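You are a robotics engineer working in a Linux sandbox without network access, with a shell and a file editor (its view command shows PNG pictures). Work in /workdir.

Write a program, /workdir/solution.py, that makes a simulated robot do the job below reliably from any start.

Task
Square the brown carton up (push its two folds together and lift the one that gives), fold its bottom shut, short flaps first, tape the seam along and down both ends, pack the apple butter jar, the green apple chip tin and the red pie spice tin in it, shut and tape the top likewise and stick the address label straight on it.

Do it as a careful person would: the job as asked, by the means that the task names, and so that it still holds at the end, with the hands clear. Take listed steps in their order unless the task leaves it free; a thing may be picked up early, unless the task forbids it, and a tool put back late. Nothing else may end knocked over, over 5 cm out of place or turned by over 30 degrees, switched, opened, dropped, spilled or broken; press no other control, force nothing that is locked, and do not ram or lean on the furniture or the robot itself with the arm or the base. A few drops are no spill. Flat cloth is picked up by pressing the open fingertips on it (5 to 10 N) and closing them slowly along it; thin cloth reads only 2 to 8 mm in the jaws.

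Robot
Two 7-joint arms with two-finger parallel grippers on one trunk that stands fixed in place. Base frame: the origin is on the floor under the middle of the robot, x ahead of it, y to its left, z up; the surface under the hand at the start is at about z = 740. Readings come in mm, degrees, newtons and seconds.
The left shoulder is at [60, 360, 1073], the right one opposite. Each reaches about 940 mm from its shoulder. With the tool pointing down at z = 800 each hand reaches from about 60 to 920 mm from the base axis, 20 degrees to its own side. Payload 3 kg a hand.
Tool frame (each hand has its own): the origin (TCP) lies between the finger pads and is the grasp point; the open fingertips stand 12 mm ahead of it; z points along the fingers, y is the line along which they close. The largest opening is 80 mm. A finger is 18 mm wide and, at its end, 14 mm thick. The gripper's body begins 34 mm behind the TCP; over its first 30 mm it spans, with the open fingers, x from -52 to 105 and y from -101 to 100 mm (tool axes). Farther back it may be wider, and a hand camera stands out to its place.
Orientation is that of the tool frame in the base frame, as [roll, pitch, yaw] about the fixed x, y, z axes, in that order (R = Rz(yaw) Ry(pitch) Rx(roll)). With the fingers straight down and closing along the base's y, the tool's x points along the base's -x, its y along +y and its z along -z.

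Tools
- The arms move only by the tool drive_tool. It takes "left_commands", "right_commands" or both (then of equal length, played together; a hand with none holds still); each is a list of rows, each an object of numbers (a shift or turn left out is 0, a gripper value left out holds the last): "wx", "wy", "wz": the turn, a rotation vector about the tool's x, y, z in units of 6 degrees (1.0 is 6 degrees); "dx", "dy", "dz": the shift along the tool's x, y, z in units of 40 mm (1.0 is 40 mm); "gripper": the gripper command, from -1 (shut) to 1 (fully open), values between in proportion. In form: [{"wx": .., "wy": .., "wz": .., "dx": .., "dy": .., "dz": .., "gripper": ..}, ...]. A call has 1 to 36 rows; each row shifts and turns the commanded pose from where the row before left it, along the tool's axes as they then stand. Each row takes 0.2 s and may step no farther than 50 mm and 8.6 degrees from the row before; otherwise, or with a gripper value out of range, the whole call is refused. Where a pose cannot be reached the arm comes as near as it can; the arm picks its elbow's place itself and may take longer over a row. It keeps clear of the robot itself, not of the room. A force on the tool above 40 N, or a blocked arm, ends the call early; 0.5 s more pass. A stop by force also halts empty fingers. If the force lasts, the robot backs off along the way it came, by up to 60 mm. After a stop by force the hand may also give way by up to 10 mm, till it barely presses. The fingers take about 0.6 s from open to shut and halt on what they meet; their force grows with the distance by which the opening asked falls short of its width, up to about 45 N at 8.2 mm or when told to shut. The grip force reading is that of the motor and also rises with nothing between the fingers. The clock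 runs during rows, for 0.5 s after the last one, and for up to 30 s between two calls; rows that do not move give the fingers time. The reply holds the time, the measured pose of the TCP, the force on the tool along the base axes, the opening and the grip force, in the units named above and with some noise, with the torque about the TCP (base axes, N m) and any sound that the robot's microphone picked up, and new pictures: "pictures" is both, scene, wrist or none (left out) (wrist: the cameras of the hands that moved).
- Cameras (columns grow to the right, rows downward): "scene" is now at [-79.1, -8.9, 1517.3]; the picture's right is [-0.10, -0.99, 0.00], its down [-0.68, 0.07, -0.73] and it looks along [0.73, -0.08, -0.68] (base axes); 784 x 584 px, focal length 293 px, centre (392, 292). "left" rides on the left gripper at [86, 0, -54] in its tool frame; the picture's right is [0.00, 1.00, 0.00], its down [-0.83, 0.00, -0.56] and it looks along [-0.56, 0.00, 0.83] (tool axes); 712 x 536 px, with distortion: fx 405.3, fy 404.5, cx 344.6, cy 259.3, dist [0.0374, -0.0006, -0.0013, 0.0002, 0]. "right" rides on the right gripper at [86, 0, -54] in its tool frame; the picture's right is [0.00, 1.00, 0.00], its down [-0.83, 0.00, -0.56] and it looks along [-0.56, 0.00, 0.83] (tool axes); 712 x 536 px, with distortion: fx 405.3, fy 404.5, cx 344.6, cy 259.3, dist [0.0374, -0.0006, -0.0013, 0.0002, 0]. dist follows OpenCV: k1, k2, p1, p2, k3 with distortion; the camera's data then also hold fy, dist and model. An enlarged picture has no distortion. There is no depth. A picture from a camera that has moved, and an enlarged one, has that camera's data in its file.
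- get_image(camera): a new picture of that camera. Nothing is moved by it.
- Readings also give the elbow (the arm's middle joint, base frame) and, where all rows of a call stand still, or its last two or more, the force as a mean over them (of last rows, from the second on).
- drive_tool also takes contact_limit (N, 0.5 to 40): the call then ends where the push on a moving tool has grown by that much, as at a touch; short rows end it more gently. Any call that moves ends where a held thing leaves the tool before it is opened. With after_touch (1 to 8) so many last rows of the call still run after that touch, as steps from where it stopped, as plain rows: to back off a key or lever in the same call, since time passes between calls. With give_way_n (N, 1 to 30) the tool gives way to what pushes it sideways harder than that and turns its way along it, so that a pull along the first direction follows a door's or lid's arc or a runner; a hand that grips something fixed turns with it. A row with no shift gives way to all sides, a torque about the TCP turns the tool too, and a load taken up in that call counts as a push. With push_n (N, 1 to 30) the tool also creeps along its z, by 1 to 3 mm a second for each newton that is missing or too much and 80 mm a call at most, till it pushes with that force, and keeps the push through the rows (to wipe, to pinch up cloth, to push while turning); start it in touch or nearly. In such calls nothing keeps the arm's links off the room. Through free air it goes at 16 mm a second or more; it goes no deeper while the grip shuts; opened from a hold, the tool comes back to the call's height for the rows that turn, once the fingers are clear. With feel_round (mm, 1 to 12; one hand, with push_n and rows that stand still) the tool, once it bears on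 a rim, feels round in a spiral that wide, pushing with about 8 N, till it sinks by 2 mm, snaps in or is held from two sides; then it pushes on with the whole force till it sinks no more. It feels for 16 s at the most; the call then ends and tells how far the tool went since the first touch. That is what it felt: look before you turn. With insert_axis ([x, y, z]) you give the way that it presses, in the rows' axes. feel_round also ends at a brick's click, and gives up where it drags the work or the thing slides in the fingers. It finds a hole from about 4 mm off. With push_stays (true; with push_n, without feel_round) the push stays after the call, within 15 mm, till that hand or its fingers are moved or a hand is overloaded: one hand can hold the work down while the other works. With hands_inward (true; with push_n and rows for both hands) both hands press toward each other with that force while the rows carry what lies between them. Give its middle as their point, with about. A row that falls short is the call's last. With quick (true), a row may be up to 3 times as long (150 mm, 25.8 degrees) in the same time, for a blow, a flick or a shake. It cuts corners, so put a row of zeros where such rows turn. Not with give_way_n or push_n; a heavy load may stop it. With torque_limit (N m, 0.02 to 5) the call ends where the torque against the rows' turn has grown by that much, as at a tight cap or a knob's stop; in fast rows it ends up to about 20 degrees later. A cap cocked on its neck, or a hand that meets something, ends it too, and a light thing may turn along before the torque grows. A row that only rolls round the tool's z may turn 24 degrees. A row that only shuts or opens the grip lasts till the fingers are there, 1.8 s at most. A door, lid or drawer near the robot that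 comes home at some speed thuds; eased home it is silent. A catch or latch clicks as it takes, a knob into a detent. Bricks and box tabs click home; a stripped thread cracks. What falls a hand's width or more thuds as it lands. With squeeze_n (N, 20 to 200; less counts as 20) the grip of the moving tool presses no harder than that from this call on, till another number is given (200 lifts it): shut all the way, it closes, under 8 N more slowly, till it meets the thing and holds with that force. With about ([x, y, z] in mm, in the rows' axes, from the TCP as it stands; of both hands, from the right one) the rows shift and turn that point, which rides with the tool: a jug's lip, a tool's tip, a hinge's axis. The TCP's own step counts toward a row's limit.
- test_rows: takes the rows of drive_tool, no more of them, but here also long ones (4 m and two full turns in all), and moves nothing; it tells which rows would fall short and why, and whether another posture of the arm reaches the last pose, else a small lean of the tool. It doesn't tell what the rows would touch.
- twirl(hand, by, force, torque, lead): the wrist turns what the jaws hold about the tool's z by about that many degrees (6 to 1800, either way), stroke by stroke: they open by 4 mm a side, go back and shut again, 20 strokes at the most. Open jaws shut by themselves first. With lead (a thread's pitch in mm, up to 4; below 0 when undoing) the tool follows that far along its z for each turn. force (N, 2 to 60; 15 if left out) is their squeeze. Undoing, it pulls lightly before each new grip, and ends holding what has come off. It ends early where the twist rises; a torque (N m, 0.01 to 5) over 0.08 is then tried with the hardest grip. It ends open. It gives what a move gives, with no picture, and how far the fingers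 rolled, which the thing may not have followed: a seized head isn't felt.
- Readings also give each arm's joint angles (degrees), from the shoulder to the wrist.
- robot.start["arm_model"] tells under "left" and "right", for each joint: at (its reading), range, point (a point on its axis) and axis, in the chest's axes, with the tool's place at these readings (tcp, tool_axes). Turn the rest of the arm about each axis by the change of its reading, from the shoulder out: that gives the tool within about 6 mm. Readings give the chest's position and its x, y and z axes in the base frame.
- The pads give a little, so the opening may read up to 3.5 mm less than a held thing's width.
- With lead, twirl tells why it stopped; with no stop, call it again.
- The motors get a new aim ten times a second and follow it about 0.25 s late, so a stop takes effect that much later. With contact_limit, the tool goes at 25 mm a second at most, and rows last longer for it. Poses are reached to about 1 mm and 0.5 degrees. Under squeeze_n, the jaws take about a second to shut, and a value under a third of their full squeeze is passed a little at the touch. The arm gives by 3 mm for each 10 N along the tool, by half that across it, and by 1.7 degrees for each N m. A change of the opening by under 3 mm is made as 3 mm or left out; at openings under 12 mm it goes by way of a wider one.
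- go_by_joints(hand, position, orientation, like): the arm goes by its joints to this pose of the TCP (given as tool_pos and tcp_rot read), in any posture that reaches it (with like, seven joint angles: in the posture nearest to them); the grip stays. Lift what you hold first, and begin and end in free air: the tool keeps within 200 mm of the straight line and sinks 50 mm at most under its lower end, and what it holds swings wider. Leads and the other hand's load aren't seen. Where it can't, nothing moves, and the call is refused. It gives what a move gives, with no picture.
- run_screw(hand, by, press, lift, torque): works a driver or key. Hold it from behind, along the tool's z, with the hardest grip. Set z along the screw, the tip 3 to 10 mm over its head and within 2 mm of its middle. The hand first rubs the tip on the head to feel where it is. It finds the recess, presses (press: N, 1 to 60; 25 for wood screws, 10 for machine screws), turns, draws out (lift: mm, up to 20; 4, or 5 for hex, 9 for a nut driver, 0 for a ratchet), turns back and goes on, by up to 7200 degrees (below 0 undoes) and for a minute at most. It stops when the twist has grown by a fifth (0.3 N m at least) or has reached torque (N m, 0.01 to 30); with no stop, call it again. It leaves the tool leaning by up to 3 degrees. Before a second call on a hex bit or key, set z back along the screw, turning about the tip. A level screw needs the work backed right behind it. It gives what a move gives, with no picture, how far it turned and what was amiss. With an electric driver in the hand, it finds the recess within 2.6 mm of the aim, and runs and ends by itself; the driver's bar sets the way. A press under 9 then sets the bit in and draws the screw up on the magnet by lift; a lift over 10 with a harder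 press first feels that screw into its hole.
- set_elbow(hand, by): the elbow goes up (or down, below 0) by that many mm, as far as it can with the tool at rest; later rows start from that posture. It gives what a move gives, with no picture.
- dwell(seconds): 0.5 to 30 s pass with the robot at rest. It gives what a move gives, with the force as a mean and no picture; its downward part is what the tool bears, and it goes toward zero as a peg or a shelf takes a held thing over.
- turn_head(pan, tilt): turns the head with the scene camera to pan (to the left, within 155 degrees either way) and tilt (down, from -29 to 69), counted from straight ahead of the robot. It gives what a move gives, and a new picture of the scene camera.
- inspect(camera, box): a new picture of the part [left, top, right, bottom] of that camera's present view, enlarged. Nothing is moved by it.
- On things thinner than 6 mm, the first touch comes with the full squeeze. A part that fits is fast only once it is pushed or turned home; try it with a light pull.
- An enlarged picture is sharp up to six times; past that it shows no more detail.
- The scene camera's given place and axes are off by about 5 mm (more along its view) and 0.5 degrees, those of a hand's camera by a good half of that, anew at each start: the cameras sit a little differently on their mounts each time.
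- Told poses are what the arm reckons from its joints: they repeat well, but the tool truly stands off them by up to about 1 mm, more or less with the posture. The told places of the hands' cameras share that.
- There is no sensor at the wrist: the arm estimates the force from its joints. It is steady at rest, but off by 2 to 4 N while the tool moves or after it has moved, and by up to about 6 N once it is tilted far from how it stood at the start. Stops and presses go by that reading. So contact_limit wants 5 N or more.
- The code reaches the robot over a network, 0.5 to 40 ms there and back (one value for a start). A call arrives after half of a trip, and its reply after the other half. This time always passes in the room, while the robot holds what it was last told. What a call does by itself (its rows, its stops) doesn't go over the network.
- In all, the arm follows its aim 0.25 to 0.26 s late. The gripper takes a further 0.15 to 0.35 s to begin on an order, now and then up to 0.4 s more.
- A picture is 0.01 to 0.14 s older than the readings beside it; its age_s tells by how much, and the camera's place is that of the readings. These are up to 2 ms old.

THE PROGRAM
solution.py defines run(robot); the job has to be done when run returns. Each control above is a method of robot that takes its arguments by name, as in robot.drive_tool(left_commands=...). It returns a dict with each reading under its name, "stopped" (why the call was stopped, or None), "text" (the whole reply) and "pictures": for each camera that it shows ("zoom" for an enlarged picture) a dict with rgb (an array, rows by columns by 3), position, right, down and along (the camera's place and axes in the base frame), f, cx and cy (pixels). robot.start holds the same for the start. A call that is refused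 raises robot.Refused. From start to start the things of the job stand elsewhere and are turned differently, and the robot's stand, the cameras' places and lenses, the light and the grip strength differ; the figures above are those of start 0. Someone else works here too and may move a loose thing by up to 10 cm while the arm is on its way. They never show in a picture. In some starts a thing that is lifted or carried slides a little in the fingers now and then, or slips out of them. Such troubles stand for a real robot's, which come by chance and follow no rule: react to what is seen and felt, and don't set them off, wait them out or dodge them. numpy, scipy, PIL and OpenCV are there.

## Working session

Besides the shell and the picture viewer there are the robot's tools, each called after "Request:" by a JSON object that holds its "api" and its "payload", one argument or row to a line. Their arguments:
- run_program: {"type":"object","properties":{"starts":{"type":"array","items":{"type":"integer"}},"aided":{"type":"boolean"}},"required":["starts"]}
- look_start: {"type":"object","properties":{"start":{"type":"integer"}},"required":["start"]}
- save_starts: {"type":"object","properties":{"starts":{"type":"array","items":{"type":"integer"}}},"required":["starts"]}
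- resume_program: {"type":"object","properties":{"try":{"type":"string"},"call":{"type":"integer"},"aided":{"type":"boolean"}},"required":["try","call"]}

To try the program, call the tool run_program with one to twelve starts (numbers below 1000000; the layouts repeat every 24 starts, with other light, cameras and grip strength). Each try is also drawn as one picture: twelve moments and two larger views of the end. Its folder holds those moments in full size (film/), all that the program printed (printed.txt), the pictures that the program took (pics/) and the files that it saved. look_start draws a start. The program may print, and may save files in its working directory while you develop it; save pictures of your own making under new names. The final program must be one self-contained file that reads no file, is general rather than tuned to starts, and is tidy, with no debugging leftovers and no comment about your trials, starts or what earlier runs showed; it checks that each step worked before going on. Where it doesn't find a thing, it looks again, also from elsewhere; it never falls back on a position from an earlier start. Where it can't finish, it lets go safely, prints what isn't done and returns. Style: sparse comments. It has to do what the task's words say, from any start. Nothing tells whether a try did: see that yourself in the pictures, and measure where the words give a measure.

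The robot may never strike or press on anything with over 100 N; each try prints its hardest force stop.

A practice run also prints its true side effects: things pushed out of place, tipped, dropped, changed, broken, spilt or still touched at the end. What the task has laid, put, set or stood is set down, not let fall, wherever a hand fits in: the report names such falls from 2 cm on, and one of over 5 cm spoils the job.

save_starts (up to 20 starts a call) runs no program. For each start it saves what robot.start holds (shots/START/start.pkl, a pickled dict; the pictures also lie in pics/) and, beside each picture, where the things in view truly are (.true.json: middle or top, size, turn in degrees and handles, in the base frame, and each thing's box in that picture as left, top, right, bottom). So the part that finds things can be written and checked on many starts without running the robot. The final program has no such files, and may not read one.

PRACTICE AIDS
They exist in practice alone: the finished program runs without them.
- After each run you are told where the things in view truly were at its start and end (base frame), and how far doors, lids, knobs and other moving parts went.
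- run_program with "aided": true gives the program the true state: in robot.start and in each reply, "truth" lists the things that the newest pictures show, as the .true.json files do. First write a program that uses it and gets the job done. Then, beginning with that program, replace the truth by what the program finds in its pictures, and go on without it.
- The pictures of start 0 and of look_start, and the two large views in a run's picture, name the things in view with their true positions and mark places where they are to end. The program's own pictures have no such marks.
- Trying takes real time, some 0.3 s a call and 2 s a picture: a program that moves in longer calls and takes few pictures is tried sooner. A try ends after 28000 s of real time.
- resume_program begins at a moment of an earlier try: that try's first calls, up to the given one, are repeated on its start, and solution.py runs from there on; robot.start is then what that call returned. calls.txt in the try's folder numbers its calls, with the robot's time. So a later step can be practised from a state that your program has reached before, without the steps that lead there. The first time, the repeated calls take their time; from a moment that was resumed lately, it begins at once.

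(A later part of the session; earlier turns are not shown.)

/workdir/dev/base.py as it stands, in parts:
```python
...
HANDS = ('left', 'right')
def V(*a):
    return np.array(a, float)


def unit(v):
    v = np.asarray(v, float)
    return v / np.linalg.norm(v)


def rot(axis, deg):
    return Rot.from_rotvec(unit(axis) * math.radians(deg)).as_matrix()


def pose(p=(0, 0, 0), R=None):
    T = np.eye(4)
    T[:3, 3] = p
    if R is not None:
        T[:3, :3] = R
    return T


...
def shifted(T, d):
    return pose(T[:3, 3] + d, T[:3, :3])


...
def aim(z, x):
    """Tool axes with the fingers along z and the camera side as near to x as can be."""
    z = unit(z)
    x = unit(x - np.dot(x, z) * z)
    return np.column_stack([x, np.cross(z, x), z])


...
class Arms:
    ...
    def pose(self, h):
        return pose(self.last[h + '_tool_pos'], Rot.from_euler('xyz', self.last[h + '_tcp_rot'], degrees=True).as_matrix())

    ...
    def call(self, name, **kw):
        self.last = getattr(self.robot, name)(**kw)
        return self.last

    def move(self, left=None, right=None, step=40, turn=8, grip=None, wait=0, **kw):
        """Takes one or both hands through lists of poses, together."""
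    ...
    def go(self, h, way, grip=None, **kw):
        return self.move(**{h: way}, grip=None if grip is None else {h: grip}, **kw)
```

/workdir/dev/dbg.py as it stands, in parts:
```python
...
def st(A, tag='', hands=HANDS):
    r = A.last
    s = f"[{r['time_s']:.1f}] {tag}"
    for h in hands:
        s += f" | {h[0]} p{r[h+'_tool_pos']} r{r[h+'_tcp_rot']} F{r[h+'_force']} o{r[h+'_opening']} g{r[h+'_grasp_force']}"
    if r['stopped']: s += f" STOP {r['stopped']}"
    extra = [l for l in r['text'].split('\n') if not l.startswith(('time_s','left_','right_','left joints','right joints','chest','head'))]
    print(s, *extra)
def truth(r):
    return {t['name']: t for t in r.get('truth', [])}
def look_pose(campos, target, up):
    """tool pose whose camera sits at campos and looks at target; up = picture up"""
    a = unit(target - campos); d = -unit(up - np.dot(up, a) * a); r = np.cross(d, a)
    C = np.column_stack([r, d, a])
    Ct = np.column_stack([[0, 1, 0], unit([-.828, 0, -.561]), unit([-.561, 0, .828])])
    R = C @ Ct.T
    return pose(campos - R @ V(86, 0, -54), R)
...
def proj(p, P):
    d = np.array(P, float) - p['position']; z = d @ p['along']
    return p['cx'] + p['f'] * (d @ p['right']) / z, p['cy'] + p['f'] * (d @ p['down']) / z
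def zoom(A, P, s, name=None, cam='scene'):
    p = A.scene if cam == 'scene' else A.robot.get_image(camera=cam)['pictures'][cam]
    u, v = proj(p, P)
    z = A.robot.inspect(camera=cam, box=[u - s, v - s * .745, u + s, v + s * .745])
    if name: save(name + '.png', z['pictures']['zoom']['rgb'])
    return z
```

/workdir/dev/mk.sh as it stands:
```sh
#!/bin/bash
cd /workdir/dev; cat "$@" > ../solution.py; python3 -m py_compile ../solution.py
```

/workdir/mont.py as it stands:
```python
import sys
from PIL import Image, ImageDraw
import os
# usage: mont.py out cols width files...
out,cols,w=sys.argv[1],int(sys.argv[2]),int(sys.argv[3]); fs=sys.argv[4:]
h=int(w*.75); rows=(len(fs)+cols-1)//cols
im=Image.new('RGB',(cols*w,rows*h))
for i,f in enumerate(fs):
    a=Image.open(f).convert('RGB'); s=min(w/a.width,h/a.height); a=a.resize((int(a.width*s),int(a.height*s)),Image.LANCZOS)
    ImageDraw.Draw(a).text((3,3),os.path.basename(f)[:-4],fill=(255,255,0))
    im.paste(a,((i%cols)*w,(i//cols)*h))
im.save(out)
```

View /workdir/v/a.png

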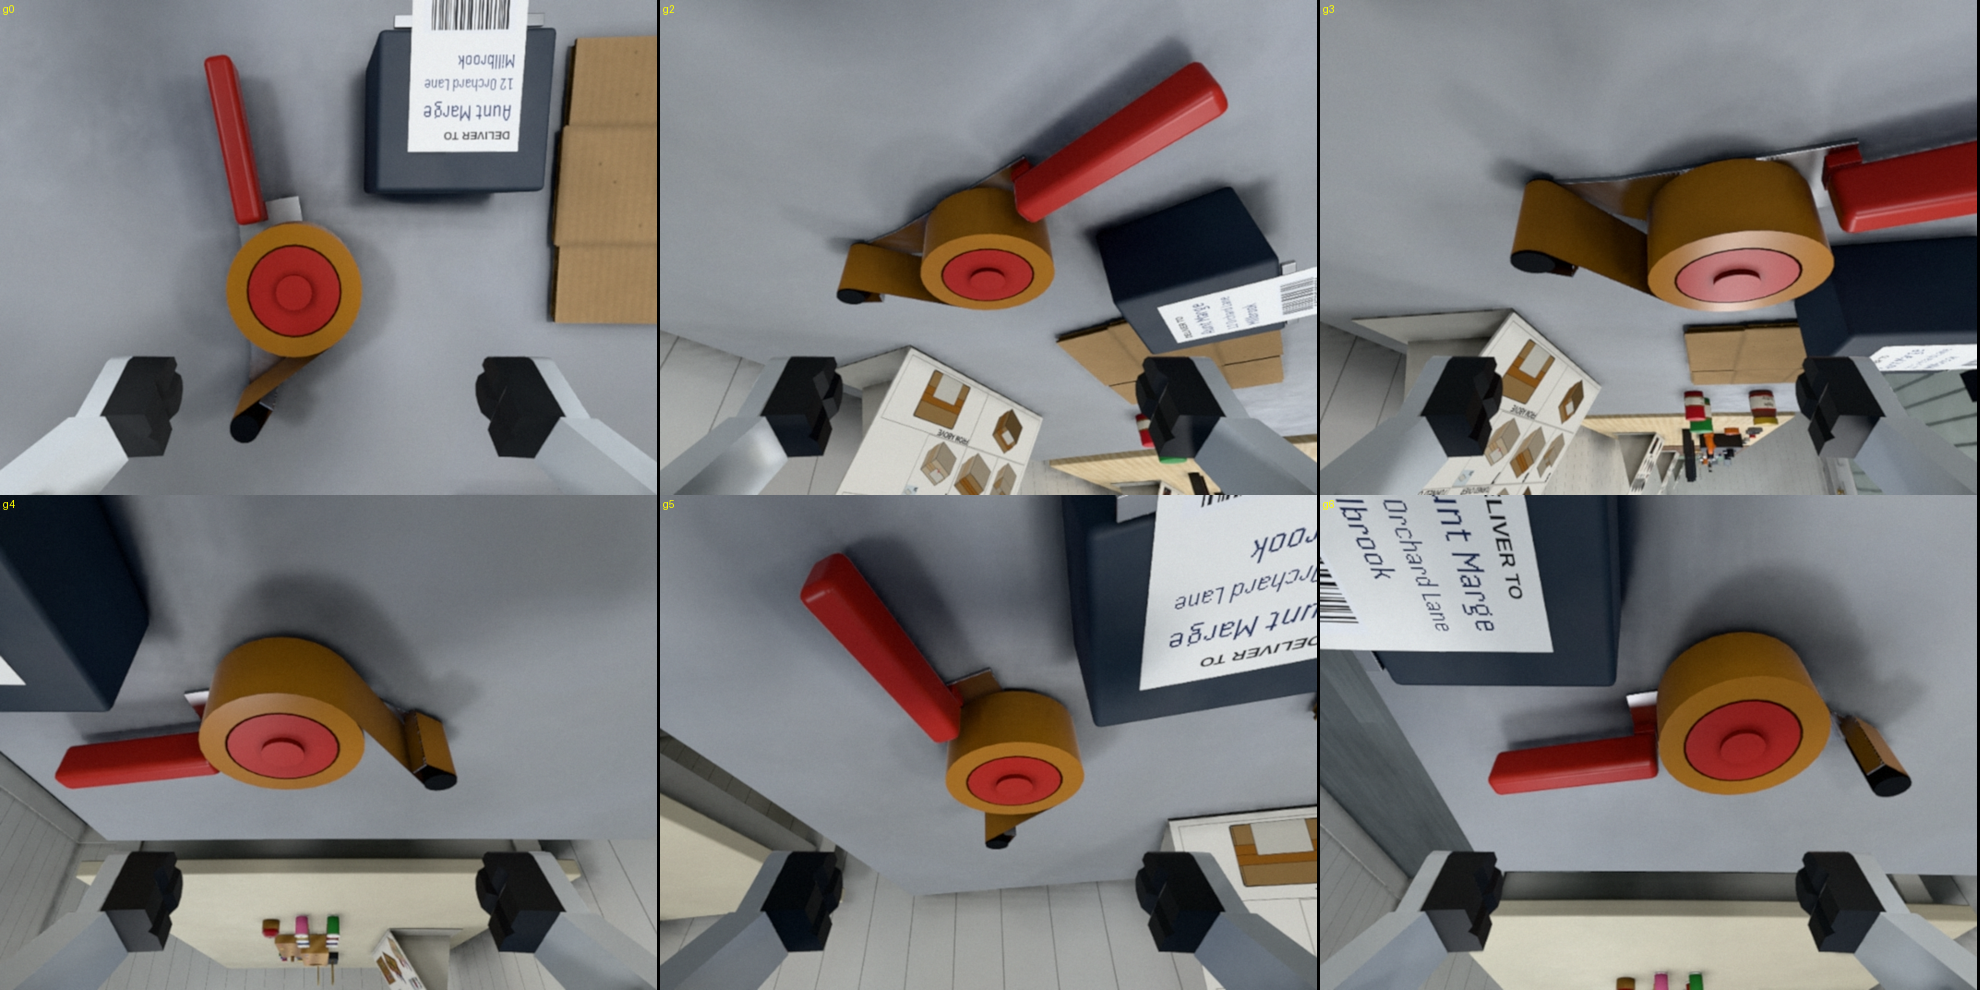

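```bash
cd /workdir; cat > tools.py <<'EOF'
import json, numpy as np, cv2, glob, os
def load(path):
    j=json.load(open(path[:-4]+'.json'))
    for k in ('position','right','down','along','dist'):
        if k in j: j[k]=np.array(j[k],float)
    j['rgb']=cv2.imread(path)[...,::-1].copy()
    return j
def project(p,P):
    d=np.asarray(P,float)-p['position']; z=d@p['along']; x=d@p['right']/z; y=d@p['down']/z
    if 'dist' in p:
        k1,k2,p1,p2,k3=p['dist']; r2=x*x+y*y; s=1+k1*r2+k2*r2*r2+k3*r2**3
        x,y=x*s+2*p1*x*y+p2*(r2+2*x*x), y*s+p1*(r2+2*y*y)+2*p2*x*y
    return np.stack([p['cx']+p['f']*x,p['cy']+p.get('fy',p['f'])*y],-1)
def ray(p,uv):
    uv=np.asarray(uv,float)
    x=(uv[...,0]-p['cx'])/p['f']; y=(uv[...,1]-p['cy'])/p.get('fy',p['f'])
    if 'dist' in p:
        k1,k2,p1,p2,k3=p['dist']; x0,y0=x,y
        for _ in range(6):
            r2=x*x+y*y; s=1+k1*r2+k2*r2*r2+k3*r2**3
            x,y=(x0-2*p1*x*y-p2*(r2+2*x*x))/s,(y0-p1*(r2+2*y*y)-2*p2*x*y)/s
    return x[...,None]*p['right']+y[...,None]*p['down']+p['along']
def onz(p,uv,z):
    d=ray(p,uv); return p['position']+d*((z-p['position'][2])/d[...,2])[...,None]
def tri(obs):
    A=np.zeros((3,3)); b=np.zeros(3)
    for p,uv in obs:
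        d=ray(p,uv); d/=np.linalg.norm(d); M=np.eye(3)-np.outer(d,d); A+=M; b+=M@p['position']
    P=np.linalg.solve(A,b)
    return P,[np.linalg.norm(project(p,P)-uv) for p,uv in obs]
def ortho(p,O,u,v,ur,vr,s,grid=10):
    U,Vv=np.meshgrid(np.arange(ur[0],ur[1],1/s),np.arange(vr[1],vr[0],-1/s))
    P=np.asarray(O,float)+U[...,None]*np.asarray(u)+Vv[...,None]*np.asarray(v)
    m=project(p,P).astype(np.float32)
    im=cv2.remap(p['rgb'],m[...,0],m[...,1],cv2.INTER_CUBIC).copy()
    if grid:
        o=im.copy()
        for a in range(int(np.ceil(ur[0]/grid))*grid,ur[1],grid):
            x=int((a-ur[0])*s); cv2.line(o,(x,0),(x,im.shape[0]),(0,255,255),1)
            if a%(2*grid)==0: cv2.putText(im,str(a),(x+1,10),0,.35,(255,255,0)); cv2.putText(o,str(a),(x+1,10),0,.35,(255,255,0))
        for a in range(int(np.ceil(vr[0]/grid))*grid,vr[1],grid):
            y=int((vr[1]-a)*s); cv2.line(o,(0,y),(im.shape[1],y),(0,255,255),1)
            if a%(2*grid)==0: cv2.putText(im,str(a),(1,y-1),0,.35,(255,255,0)); cv2.putText(o,str(a),(1,y-1),0,.35,(255,255,0))
        im=cv2.addWeighted(im,.78,o,.22,0)
    return im
def save(n,im): cv2.imwrite(n,np.ascontiguousarray(im[...,::-1]))
EOF
ls runs/004_start3/pics/*.png; python3 -c "
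from tools import *
p=load(sorted(glob.glob('runs/004_start3/pics/*right.png'))[1])
a=np.radians(10); u=[np.cos(a),np.sin(a),0]; v=[-np.sin(a),np.cos(a),0]
save('v/a.png',np.vstack([ortho(p,[729,-376,z],u,v,(-180,180),(-70,80),4) for z in (794,743)]))
"
```

```text
runs/004_start3/pics/000_left.png
runs/004_start3/pics/000_right.png
runs/004_start3/pics/000_scene.png
runs/004_start3/pics/003_right.png
runs/004_start3/pics/006_right.png
runs/004_start3/pics/008_right.png
runs/004_start3/pics/011_right.png
runs/004_start3/pics/013_right.png
runs/004_start3/pics/016_right.png
runs/004_start3/pics/018_right.png
```

View /workdir/v/a.png

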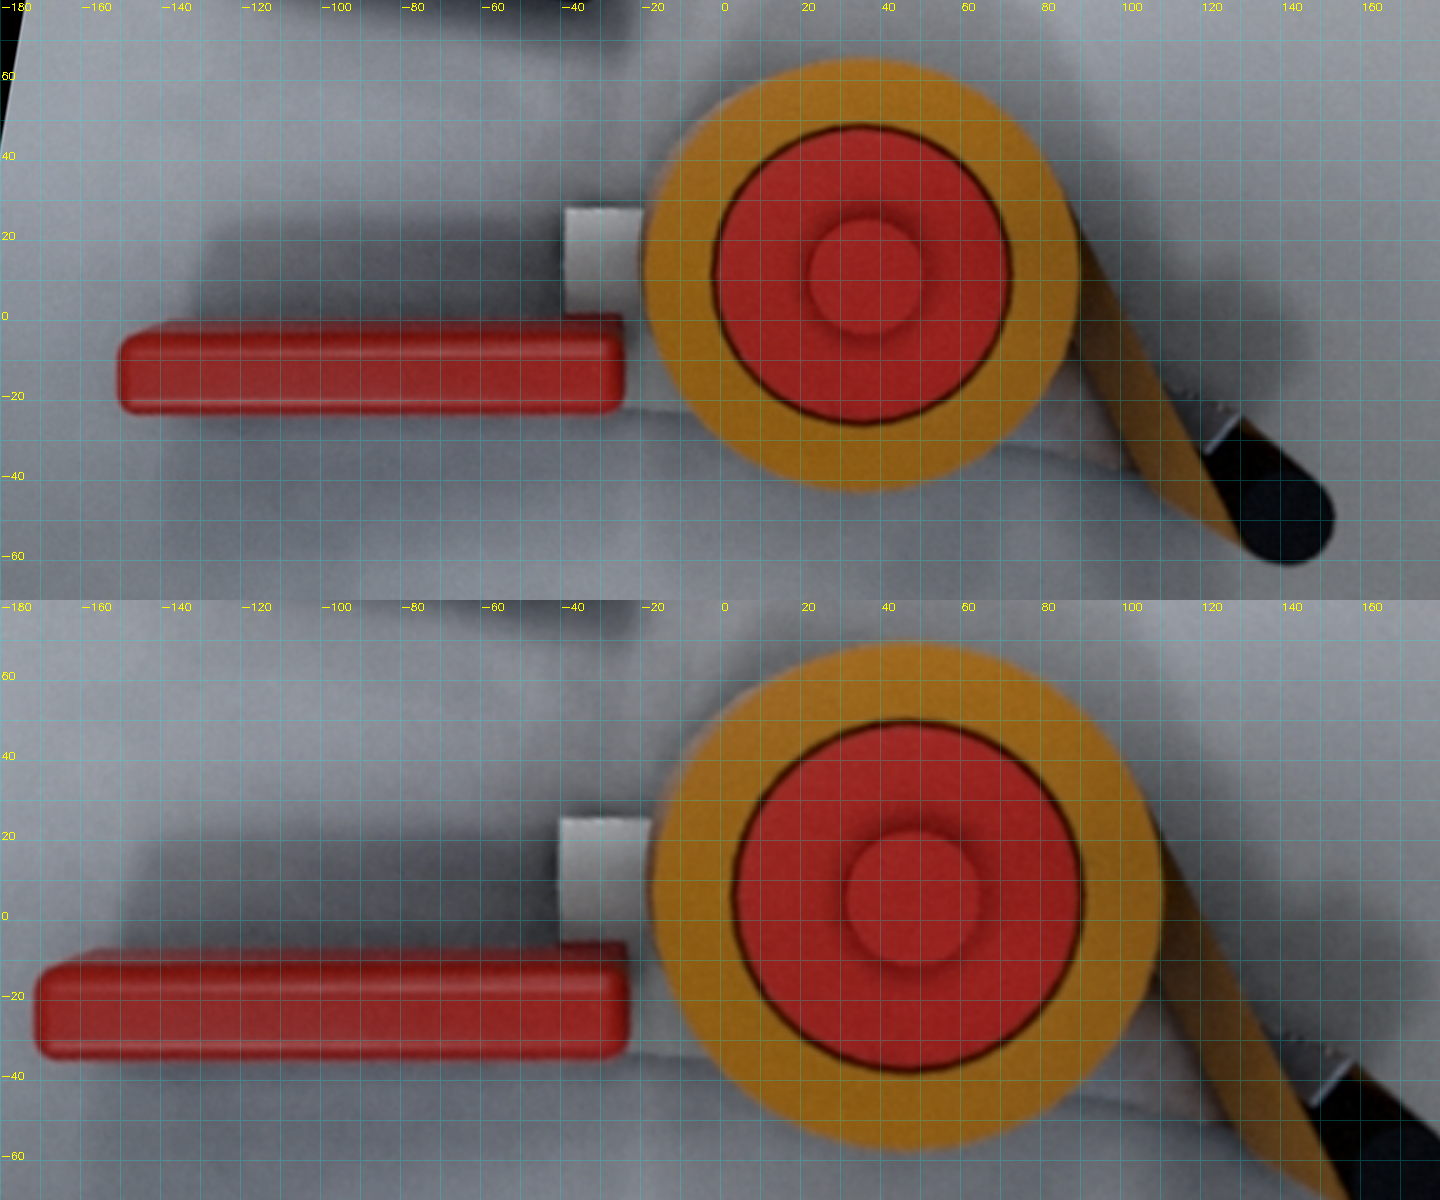

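```bash
cd /workdir/dev; cat > e2.py <<'EOF'

def run(robot):
    A = Arms(robot)
    A.scene = robot.start['pictures']['scene']
    cam = A.scene['position']
    A.move(right=shifted(A.pose('right'), V(0, -200, 50)))
    P = V(560, 60, 980)
    d = unit(P - cam); r = unit(np.cross(d, Z)); dn = np.cross(d, r)
    for i, (z, x, g) in enumerate([(-Z, -X, 80), (unit(dn), -d, 30), (unit(dn), r, 0)]):
        A.go('left', pose(P, aim(z, x)), grip=g, wait=3)
        st(A, 'hand', ['left'])
        zoom(A, P - 70 * z, 75, f'h{i}')
        zoom(A, P - 10 * z, 28, f'hf{i}')
    A.go('left', pose(V(500, 350, 1000), aim(-Z, -X)), grip=80)
    a = 10; u = rot(Z, a) @ X; v = rot(Z, a) @ Y
    H = V(729, -376, 769) - 70 * u - 17 * v
    T = pose(H, aim(-Z, -u))
    A.go('right', [shifted(T, 150 * Z), shifted(T, 30 * Z)], grip=50)
    A.go('right', T, step=15)
    A.move(grip={'right': 0}, wait=3)
    st(A, 'grip', ['right'])
    A.go('right', shifted(T, 200 * Z), step=20, pictures='both')
    A.call('dwell', seconds=1)
    st(A, 'lift', ['right']); print(A.last['right_torque'])
    T2 = pose(V(560, -220, 900), aim(-Z, -Y))
    A.go('right', T2, pictures='both'); st(A, 'show', ['right']); print(truth(A.last).get('red tape gun'))
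    N = T2[:3, 3] + 211 * Y + 33 * X
    for i, (c, up) in enumerate([(N + V(-10, -10, 190), -X), (N + V(-90, 110, 100), -Z), (N + V(-150, 0, 110), -Z)]):
        A.go('left', [look_pose(c + 60 * Z, N + 60 * Z, up), look_pose(c, N, up)])
        st(A, 'look', ['left'])
        zoom(A, N + 10 * Z, 110, f'n{i}', 'left')
EOF
./mk.sh base.py dbg.py e2.py
```

```text
(no output)
```

Request:
{"api": "run_program", "payload": {
  "starts": [3],
  "aided": true
}}

```text
start 3: the program ran to its end; ended at 34 s after 26 calls; force stops 0; side effects: parcel gun is still touched; picture: runs/005_start3/film.png
truly, at the start (base frame, mm): brown carton middle [680.0, 110.0, 742.0], turned -90.0 degrees; apple butter jar middle [656.0, 328.0, 773.0], turned -22.0 degrees; brown carton inside top [635.0, 110.0, 813.0], turned -90.0 degrees; green apple chip tin middle [789.0, 412.0, 775.0], turned -95.0 degrees; red pie spice tin middle [800.0, 318.0, 767.0], turned -48.0 degrees; address label middle [600.0, -240.0, 815.0], turned -90.0 degrees; label feeder middle [626.0, -240.0, 777.0], turned -90.0 degrees; brown carton right bottom flap middle [598.0, -60.0, 744.0], turned to -0.0 degrees (shut 90.0, open 0.0); brown carton back bottom flap middle [594.0, -30.0, 751.0], turned to 0.0 degrees (shut 90.0, open 0.0); brown carton right wall middle [680.0, -60.0, 744.0], turned to 2.0 degrees (shut 90.0, open 0.0); brown carton back wall middle [680.0, -30.0, 751.0], turned to 178.0 degrees (shut 90.0, open 0.0); brown carton right top flap middle [762.0, -60.0, 744.0], turned to -0.0 degrees (shut 90.0, open 0.0); brown carton back top flap middle [766.0, -30.0, 751.0], turned to 0.0 degrees (shut 90.0, open 0.0); red tape gun middle [729.0, -376.0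, 769.0], turned 10.0 degrees; brown carton front bottom flap middle [594.0, 110.0, 742.0], turned to 0.0 degrees (shut 90.0, open 0.0); brown carton left bottom flap middle [598.0, 140.0, 748.0], turned to 0.0 degrees (shut 90.0, open 0.0)
truly, at the end (base frame, mm): brown carton middle [680.0, 110.0, 745.0], turned -90.0 degrees; apple butter jar middle [656.0, 328.0, 773.0], turned -22.0 degrees; brown carton inside top [635.0, 108.0, 817.0], turned -90.0 degrees; green apple chip tin middle [789.0, 412.0, 775.0], turned -95.0 degrees; red pie spice tin middle [800.0, 318.0, 767.0], turned -48.0 degrees; address label middle [600.0, -240.0, 815.0], turned -90.0 degrees; red tape gun middle [544.0, -162.0, 858.0], turned 89.0 degrees; label feeder middle [626.0, -240.0, 777.0], turned -90.0 degrees; brown carton back bottom flap middle [593.0, -30.0, 749.0], turned to 0.4 degrees (shut 90.0, open 0.0); brown carton back wall middle [679.0, -30.0, 749.0], turned to 178.0 degrees (shut 90.0, open 0.0); brown carton front bottom flap middle [594.0, 110.0, 745.0], turned to 0.0 degrees (shut 90.0, open 0.0); brown carton left bottom flap middle [598.0, 140.0, 752.0], turned to 0.0 degrees (shut 90.0, open 0.0); brown carton right top flap middle [762.0, -60.0, 742.0], turned to 0.0 degrees (shut 90.0, open 0.0); brown carton left wall middle [680.0, 140.0, 752.0], turned to 2.0 degrees (shut 90.0, open 0.0); brown carton back top flap middle [766.0, -30.0, 749.0], turned to 0.0 degrees (shut 90.0, open 0.0); brown carton front top flap middle [766.0, 110.0, 745.0], turned to -0.0 degrees (shut 90.0, open 0.0)
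truly, parts that move: brown carton right bottom flap turns from 90 (shut) to 0 (open) degrees: -0 at the start, -0 to -0 on the way, -0 at the end; brown carton back bottom flap turns from 90 (shut) to 0 (open) degrees: 0 at the start, 0 to 0.5 on the way, 0.4 at the end; brown carton right wall turns from 90 (shut) to 0 (open) degrees: 2 at the start, 2 to 2 on the way, 2 at the end; brown carton back wall turns from 90 (shut) to 0 (open) degrees: 178 at the start, 178 to 178 on the way, 178 at the end; brown carton right top flap turns from 90 (shut) to 0 (open) degrees: -0 at the start, -0 to -0 on the way, 0 at the end; brown carton back top flap turns from 90 (shut) to 0 (open) degrees: 0 at the start, 0 to 0 on the way, 0 at the end; brown carton front bottom flap turns from 90 (shut) to 0 (open) degrees: 0 at the start, 0 to 0 on the way, 0 at the end; brown carton left bottom flap turns from 90 (shut) to 0 (open) degrees: 0 at the start, 0 to 0 on the way, 0 at the end
[4.5] hand | l p[559.1, 59.5, 980.1] r[-180.0, 0.1, -180.0] F[-0.6, 1.4, 0.4] o80.0 g0.1
[6.9] hand | l p[560.6, 60.8, 980.1] r[-180.0, -40.0, -175.5] F[-2.7, 0.3, -0.5] o30.0 g0.1
[10.5] hand | l p[560.5, 59.3, 980.5] r[140.0, -0.2, -85.2] F[-2.5, 1.2, -0.9] o0.0 g23.5
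[18.0] grip | r p[663.2, -404.8, 768.6] r[-179.8, -0.4, -170.0] F[0.1, -3.0, 1.0] o22.0 g30.0
[22.3] lift | r p[661.9, -404.6, 969.1] r[-179.8, 0.2, -169.9] F[2.9, -2.2, -3.3] o22.0 g29.6
[0.0, 0.65, -0.05]
[24.8] show | r p[560.8, -220.1, 902.1] r[-179.6, 1.1, -90.4] F[0.5, -2.0, 0.2] o22.0 g30.4
{'name': 'red tape gun', 'centre': [544.0, -161.0, 858.0], 'size': [307.0, 125.0, 58.0], 'yaw': 89.0, 'tilt': 36, 'foot_top_z': [745.0, 972.0], 'handles': [[560.0, -237.0, 913.0]]}
[28.1] look | l p[625.5, -6.4, 1057.0] r[176.5, -30.2, -178.4] F[-2.8, 2.9, -0.6] o79.8 g0.1 left hand out of reach, approached as far as the arm can: row 10 (row 10: the arm is stretched; short by 9.0 mm and 1.0 degrees)
[31.4] look | l p[566.3, 23.9, 979.9] r[179.8, 20.5, 129.5] F[-0.1, 0.1, 1.4] o79.8 g0.1
[33.7] look | l p[541.9, -8.9, 988.9] r[-179.8, 19.6, -180.0] F[0.8, -0.7, -0.2] o79.8 g0.0
```

```bash
cd /workdir; R=runs/005_start3; python3 mont.py v/a.png 3 660 $R/h[012].png $R/hf[012].png; python3 mont.py v/b.png 3 660 $R/n[012].png $(ls $R/pics/*right.png | tail -2) $(ls $R/pics/*scene.png | tail -1)
```

```text
(no output)
```

View /workdir/v/a.png

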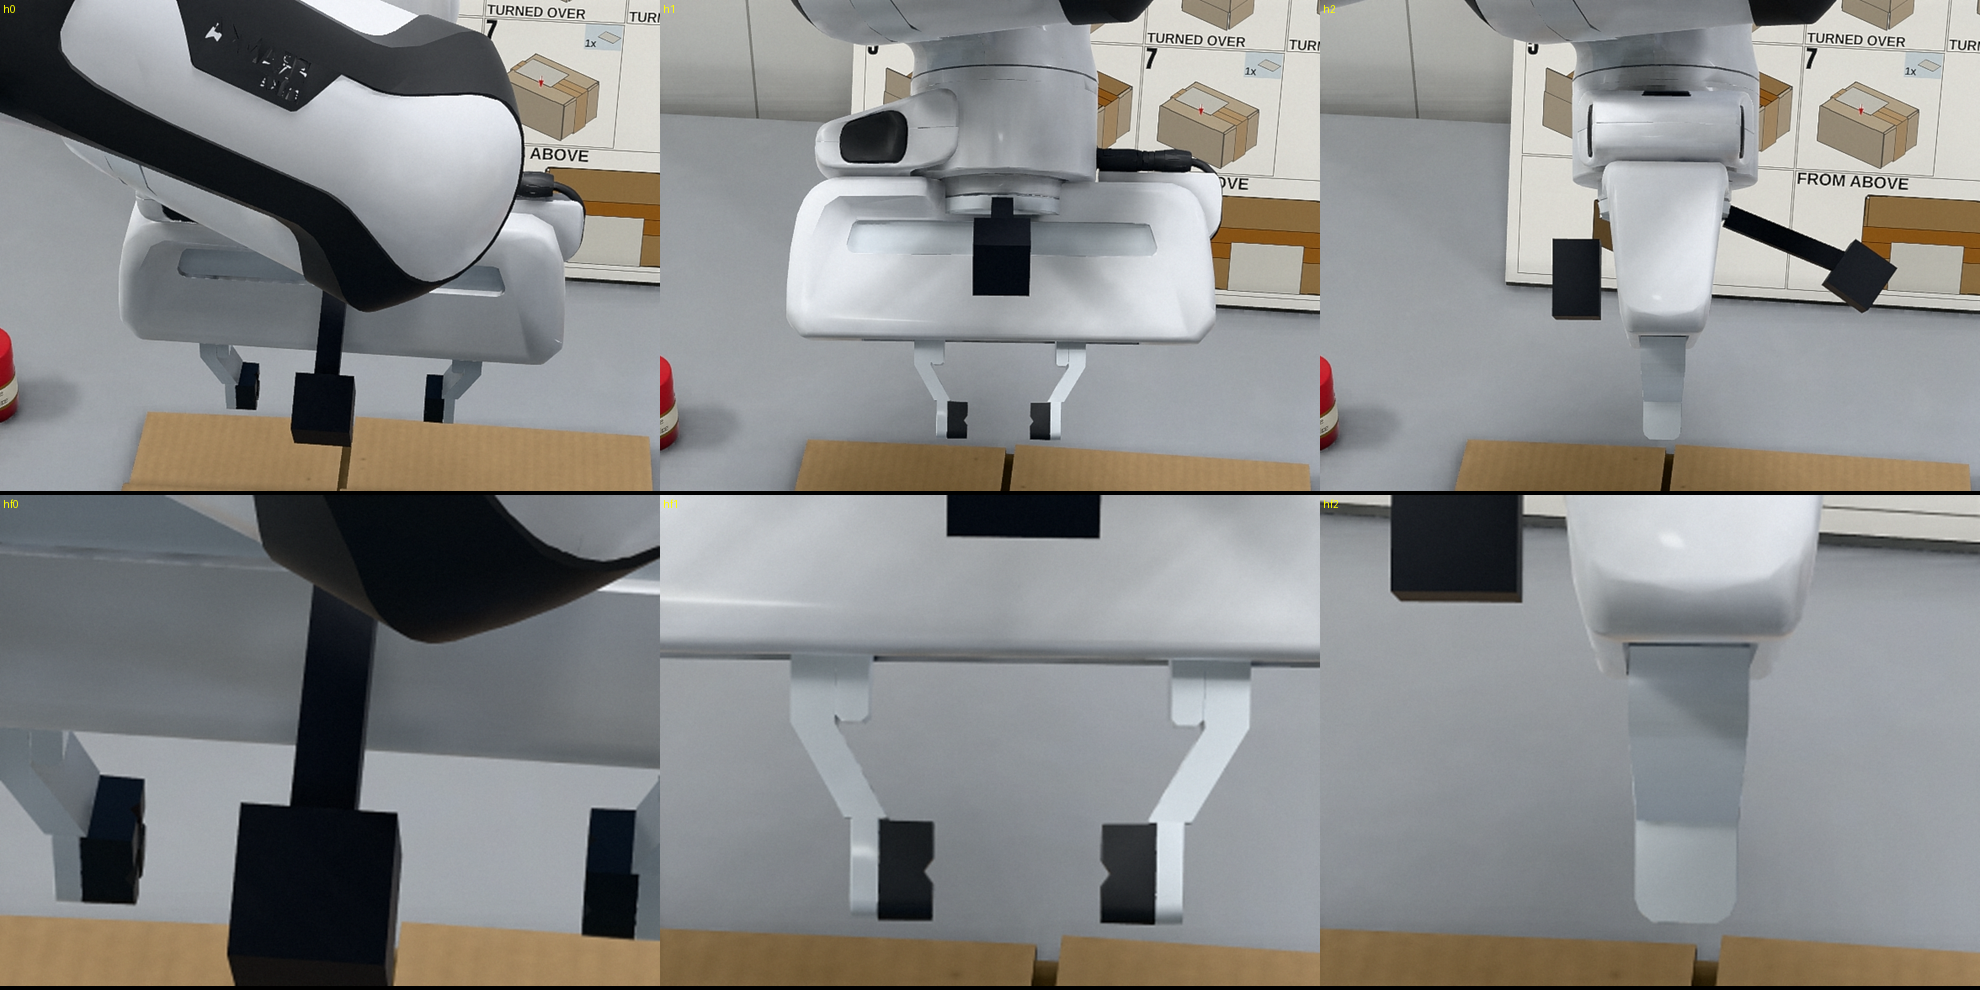

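View /workdir/v/b.png

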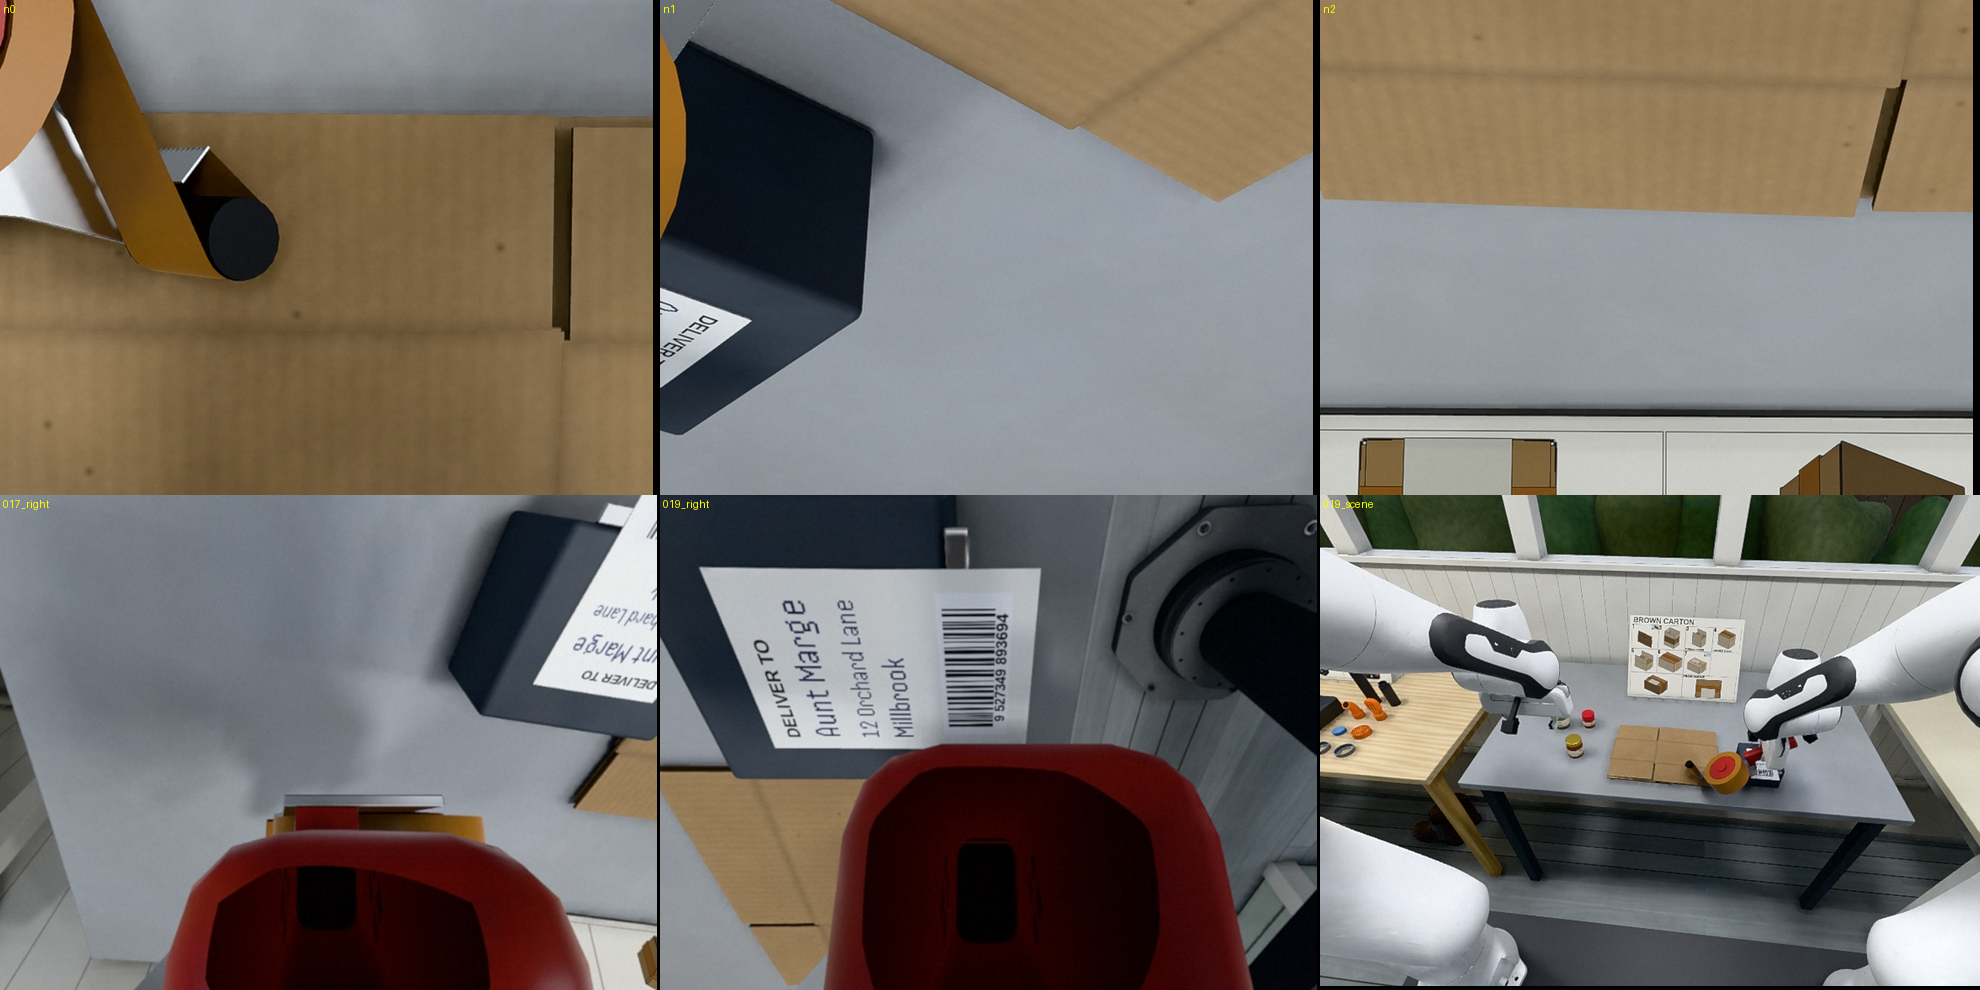

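```bash
cd /workdir/dev; cat >> dbg.py <<'EOF'
SEEN = {}
def angles(A, pic='scene'):
    r = A.robot.get_image(camera=pic)
    t = truth(r); SEEN.update(t)
    s = ' '.join(f"{n[13:].replace(' flap','').replace('bottom','B').replace('top','T')}={v['now']}" for n, v in sorted(t.items()) if 'now' in v)
    c = t.get('brown carton')
    print('    ', s, c and (c['centre'], c['yaw'], c['tilt']))
    return t
def mean_force(A, tag='', hands=HANDS):
    A.call('dwell', seconds=.5); st(A, tag, hands)
EOF
cat > e3.py <<'EOF'

def run(robot):
    A = Arms(robot)
    A.scene = robot.start['pictures']['scene']
    t = truth(robot.start)['brown carton']
    c = V(*t['centre'][:2], 740); e = rot(Z, t['yaw']) @ X; f = np.cross(Z, e)
    def L(u, z, tilt): return pose(c + u * e + z * Z, aim(rot(f, -tilt) @ -Z, -e))
    def R(u, z, tilt): return pose(c + u * e + z * Z, aim(rot(f, tilt) @ -Z, e))
    A.move(L(-135, 150, 0), R(270, 150, 0), grip={'left': 45, 'right': 45})
    A.move(L(-135, 30, 0), R(270, 30, 0)); mean_force(A, 'above')
    for h, T in (('left', L(-135, 0, 0)), ('right', R(270, 0, 0))):
        A.go(h, T, step=2, contact_limit=6); mean_force(A, 'touch', [h])
    A.move(L(-135, 30, 0), R(270, 30, 0))
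    A.move(L(-125, 16, 20), R(262, 14.5, 8), step=10); mean_force(A, 'low')
    A.move(L(-111, 16, 20), R(252, 14.5, 8), step=3); mean_force(A, 'near'); angles(A)
    for phi in (4, 7, 10, 15, 20, 30, 45, 60, 72):
        u = 100 + 140 * math.cos(math.radians(phi)); z = 140 * math.sin(math.radians(phi))
        A.move(right=R(u + 9, z + 7, 8), step=4); mean_force(A, f'phi {phi}'); angles(A)
        if phi in (15, 45, 72): zoom(A, c + 70 * e + 50 * Z, 90, f's{phi}')
    A.move(right=R(u + 9 + 80, z + 7, 8), step=10); mean_force(A, 'released'); angles(A)
    A.call('dwell', seconds=10); angles(A)
    zoom(A, c + 70 * e + 50 * Z, 90, 'send')
EOF
./mk.sh base.py dbg.py e3.py
```

```text
(no output)
```

Request:
{"api": "run_program", "payload": {
  "starts": [22],
  "aided": true
}}

```text
start 22: the program ran to its end; ended at 57 s after 49 calls; force stops 0; side effects: parcel left is still touched; picture: runs/006_start22/film.png
truly, at the start (base frame, mm): brown carton middle [587.0, 181.0, 742.0], turned -88.0 degrees; apple butter jar middle [789.0, 324.0, 773.0], turned 128.0 degrees; brown carton inside top [543.0, 180.0, 813.0], turned -88.0 degrees; green apple chip tin middle [836.0, 224.0, 775.0], turned 150.0 degrees; red pie spice tin middle [604.0, 394.0, 767.0], turned 114.0 degrees; address label middle [720.0, -196.0, 815.0], turned -84.0 degrees; brown carton left bottom flap middle [504.0, 208.0, 748.0], turned to 0.0 degrees (shut 90.0, open 0.0); brown carton left wall middle [586.0, 211.0, 748.0], turned to 2.0 degrees (shut 90.0, open 0.0); brown carton back top flap middle [679.0, 45.0, 751.0], turned to 0.0 degrees (shut 90.0, open 0.0); brown carton front bottom flap middle [501.0, 178.0, 742.0], turned to 0.0 degrees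 (shut 90.0, open 0.0); brown carton back wall middle [592.0, 41.0, 751.0], turned to 178.0 degrees (shut 90.0, open 0.0); brown carton left top flap middle [669.0, 214.0, 748.0], turned to 0.0 degrees (shut 90.0, open 0.0); brown carton back bottom flap middle [506.0, 38.0, 751.0], turned to 0.0 degrees (shut 90.0, open 0.0); label feeder middle [746.0, -194.0, 777.0], turned -84.0 degrees; brown carton front top flap middle [674.0, 184.0, 742.0], turned to 0.0 degrees (shut 90.0, open 0.0); leaflet middle [949.0, -54.0, 873.0], turned -89.0 degrees
truly, at the end (base frame, mm): brown carton middle [588.0, 183.0, 742.0], turned -88.0 degrees; apple butter jar middle [789.0, 324.0, 773.0], turned 128.0 degrees; brown carton inside top [543.0, 181.0, 813.0], turned -88.0 degrees; green apple chip tin middle [836.0, 224.0, 775.0], turned 150.0 degrees; red pie spice tin middle [613.0, 383.0, 767.0], turned 116.0 degrees; address label middle [720.0, -196.0, 815.0], turned -84.0 degrees; brown carton left wall middle [587.0, 213.0, 748.0], turned to 2.0 degrees (shut 90.0, open 0.0); brown carton left bottom flap middle [504.0, 210.0, 748.0], turned to 0.0 degrees (shut 90.0, open 0.0); brown carton left top flap middle [669.0, 216.0, 748.0], turned to 0.0 degrees (shut 90.0, open 0.0); brown carton front bottom flap middle [502.0, 180.0, 742.0], turned to 0.0 degrees (shut 90.0, open 0.0); brown carton front top flap middle [674.0, 186.0, 742.0], turned to -0.0 degrees (shut 90.0, open 0.0); brown carton right wall middle [594.0, 13.0, 744.0], turned to 2.0 degrees (shut 90.0, open 0.0); brown carton back wall middle [593.0, 43.0, 751.0], turned to 178.0 degrees (shut 90.0, open 0.0); brown carton right bottom flap middle [512.0, 10.0, 744.0], turned to -0.0 degrees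 (shut 90.0, open 0.0); brown carton right top flap middle [677.0, 16.0, 744.0], turned to -0.0 degrees (shut 90.0, open 0.0); brown carton back bottom flap middle [507.0, 40.0, 751.0], turned to 0.0 degrees (shut 90.0, open 0.0)
truly, parts that move: brown carton left bottom flap turns from 90 (shut) to 0 (open) degrees: 0 at the start, 0 to 0 on the way, 0 at the end; brown carton left wall turns from 90 (shut) to 0 (open) degrees: 2 at the start, 2 to 2 on the way, 2 at the end; brown carton back top flap turns from 90 (shut) to 0 (open) degrees: 0 at the start, 0 to 0 on the way, 0 at the end; brown carton front bottom flap turns from 90 (shut) to 0 (open) degrees: 0 at the start, 0 to 0 on the way, 0 at the end; brown carton back wall turns from 90 (shut) to 0 (open) degrees: 178 at the start, 178 to 178 on the way, 178 at the end; brown carton left top flap turns from 90 (shut) to 0 (open) degrees: 0 at the start, 0 to 0 on the way, 0 at the end; brown carton back bottom flap turns from 90 (shut) to 0 (open) degrees: 0 at the start, 0 to 0 on the way, 0 at the end; brown carton front top flap turns from 90 (shut) to 0 (open) degrees: 0 at the start, 0 to 0 on the way, -0 at the end
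0.0 back T=0.0 back wall=178.0 front B=0.0 front T=0.0 left B=0.0 left T=0.0 left wall=2.0 ([588.0, 183.0, 742.0], -88.0, 0)
[26.9] phi 15 | l p[582.8, 292.0, 756.7] r[-180.0, 20.0, 92.4] F[-0.5, 4.2, 1.7] o45.0 g0.2 | r p[596.1, -63.4, 783.1] r[-180.0, 8.2, -87.8] F[-0.1, -0.5, -0.3] o45.0 g0.0
     back B=0.0 back T=0.0 back wall=178.0 front B=0.0 front T=0.0 left B=0.0 left T=0.0 left wall=2.0 ([588.0, 183.0, 742.0], -88.0, 0)
[29.4] phi 20 | l p[582.8, 292.0, 756.7] r[180.0, 20.0, 92.3] F[-0.8, 4.4, 1.6] o45.1 g0.0 | r p[595.3, -59.6, 795.2] r[-180.0, 8.2, -88.3] F[-0.2, -0.7, -1.1] o45.0 g0.0
     back B=0.0 back T=0.0 back wall=178.0 front B=0.0 front T=0.0 left B=0.0 left T=0.0 left wall=2.0 right B=-0.0 ([588.0, 183.0, 742.0], -88.0, 0)
[32.4] phi 30 | l p[582.8, 292.0, 756.7] r[180.0, 20.0, 92.4] F[-0.6, 4.2, 1.6] o45.0 g0.0 | r p[595.2, -49.1, 816.8] r[180.0, 7.9, -88.0] F[-0.9, -1.3, 1.2] o45.0 g0.1
     back B=0.0 back T=0.0 back wall=178.0 front B=0.0 front T=0.0 left B=0.0 left T=0.0 left wall=2.0 right B=-0.0 ([588.0, 183.0, 742.0], -88.0, 0)
[36.0] phi 45 | l p[582.8, 291.9, 756.7] r[180.0, 20.0, 92.4] F[-0.6, 4.2, 1.6] o45.0 g0.1 | r p[594.0, -27.0, 846.0] r[180.0, 7.9, -88.0] F[-0.5, 0.1, 0.8] o45.0 g0.1
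     back B=0.0 back T=0.0 back wall=178.0 front B=0.0 front T=0.0 left B=0.0 left T=0.0 left wall=2.0 right B=-0.0 ([588.0, 183.0, 742.0], -88.0, 0)
[39.6] phi 60 | l p[582.8, 292.0, 756.7] r[180.0, 20.0, 92.4] F[-0.6, 4.2, 1.6] o45.0 g0.1 | r p[593.1, 2.5, 868.6] r[180.0, 7.9, -88.0] F[-0.8, -1.1, -0.2] o45.0 g0.1
     back B=0.0 back T=0.0 back wall=178.0 front B=0.0 front T=0.0 left B=0.0 left T=0.0 left wall=2.0 right B=-0.0 ([588.0, 183.0, 742.0], -88.0, 0)
[42.8] phi 72 | l p[582.8, 292.0, 756.7] r[180.0, 20.0, 92.4] F[-0.6, 4.0, 1.6] o45.0 g0.0 | r p[591.7, 28.8, 880.0] r[180.0, 7.9, -88.0] F[-0.3, -0.6, -0.2] o45.0 g0.1
     back B=0.0 back T=0.0 back wall=178.0 front B=0.0 front T=0.0 left B=0.0 left T=0.0 left wall=2.0 right B=-0.0 ([588.0, 183.0, 742.0], -88.0, 0)
[46.0] released | l p[582.8, 292.0, 756.7] r[180.0, 20.0, 92.3] F[-0.6, 4.3, 1.6] o45.0 g0.1 | r p[595.6, -50.8, 880.3] r[180.0, 7.9, -88.0] F[-0.9, 0.1, 0.5] o45.0 g0.1
     back B=0.0 back T=0.0 back wall=178.0 front B=0.0 front T=0.0 left B=0.0 left T=0.0 left wall=2.0 right B=-0.0 ([588.0, 183.0, 742.0], -88.0, 0)
     back B=0.0 back T=0.0 back wall=178.0 front B=0.0 front T=-0.0 left B=0.0 left T=0.0 left wall=2.0 right B=-0.0 ([588.0, 183.0, 742.0], -88.0, 0)
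```

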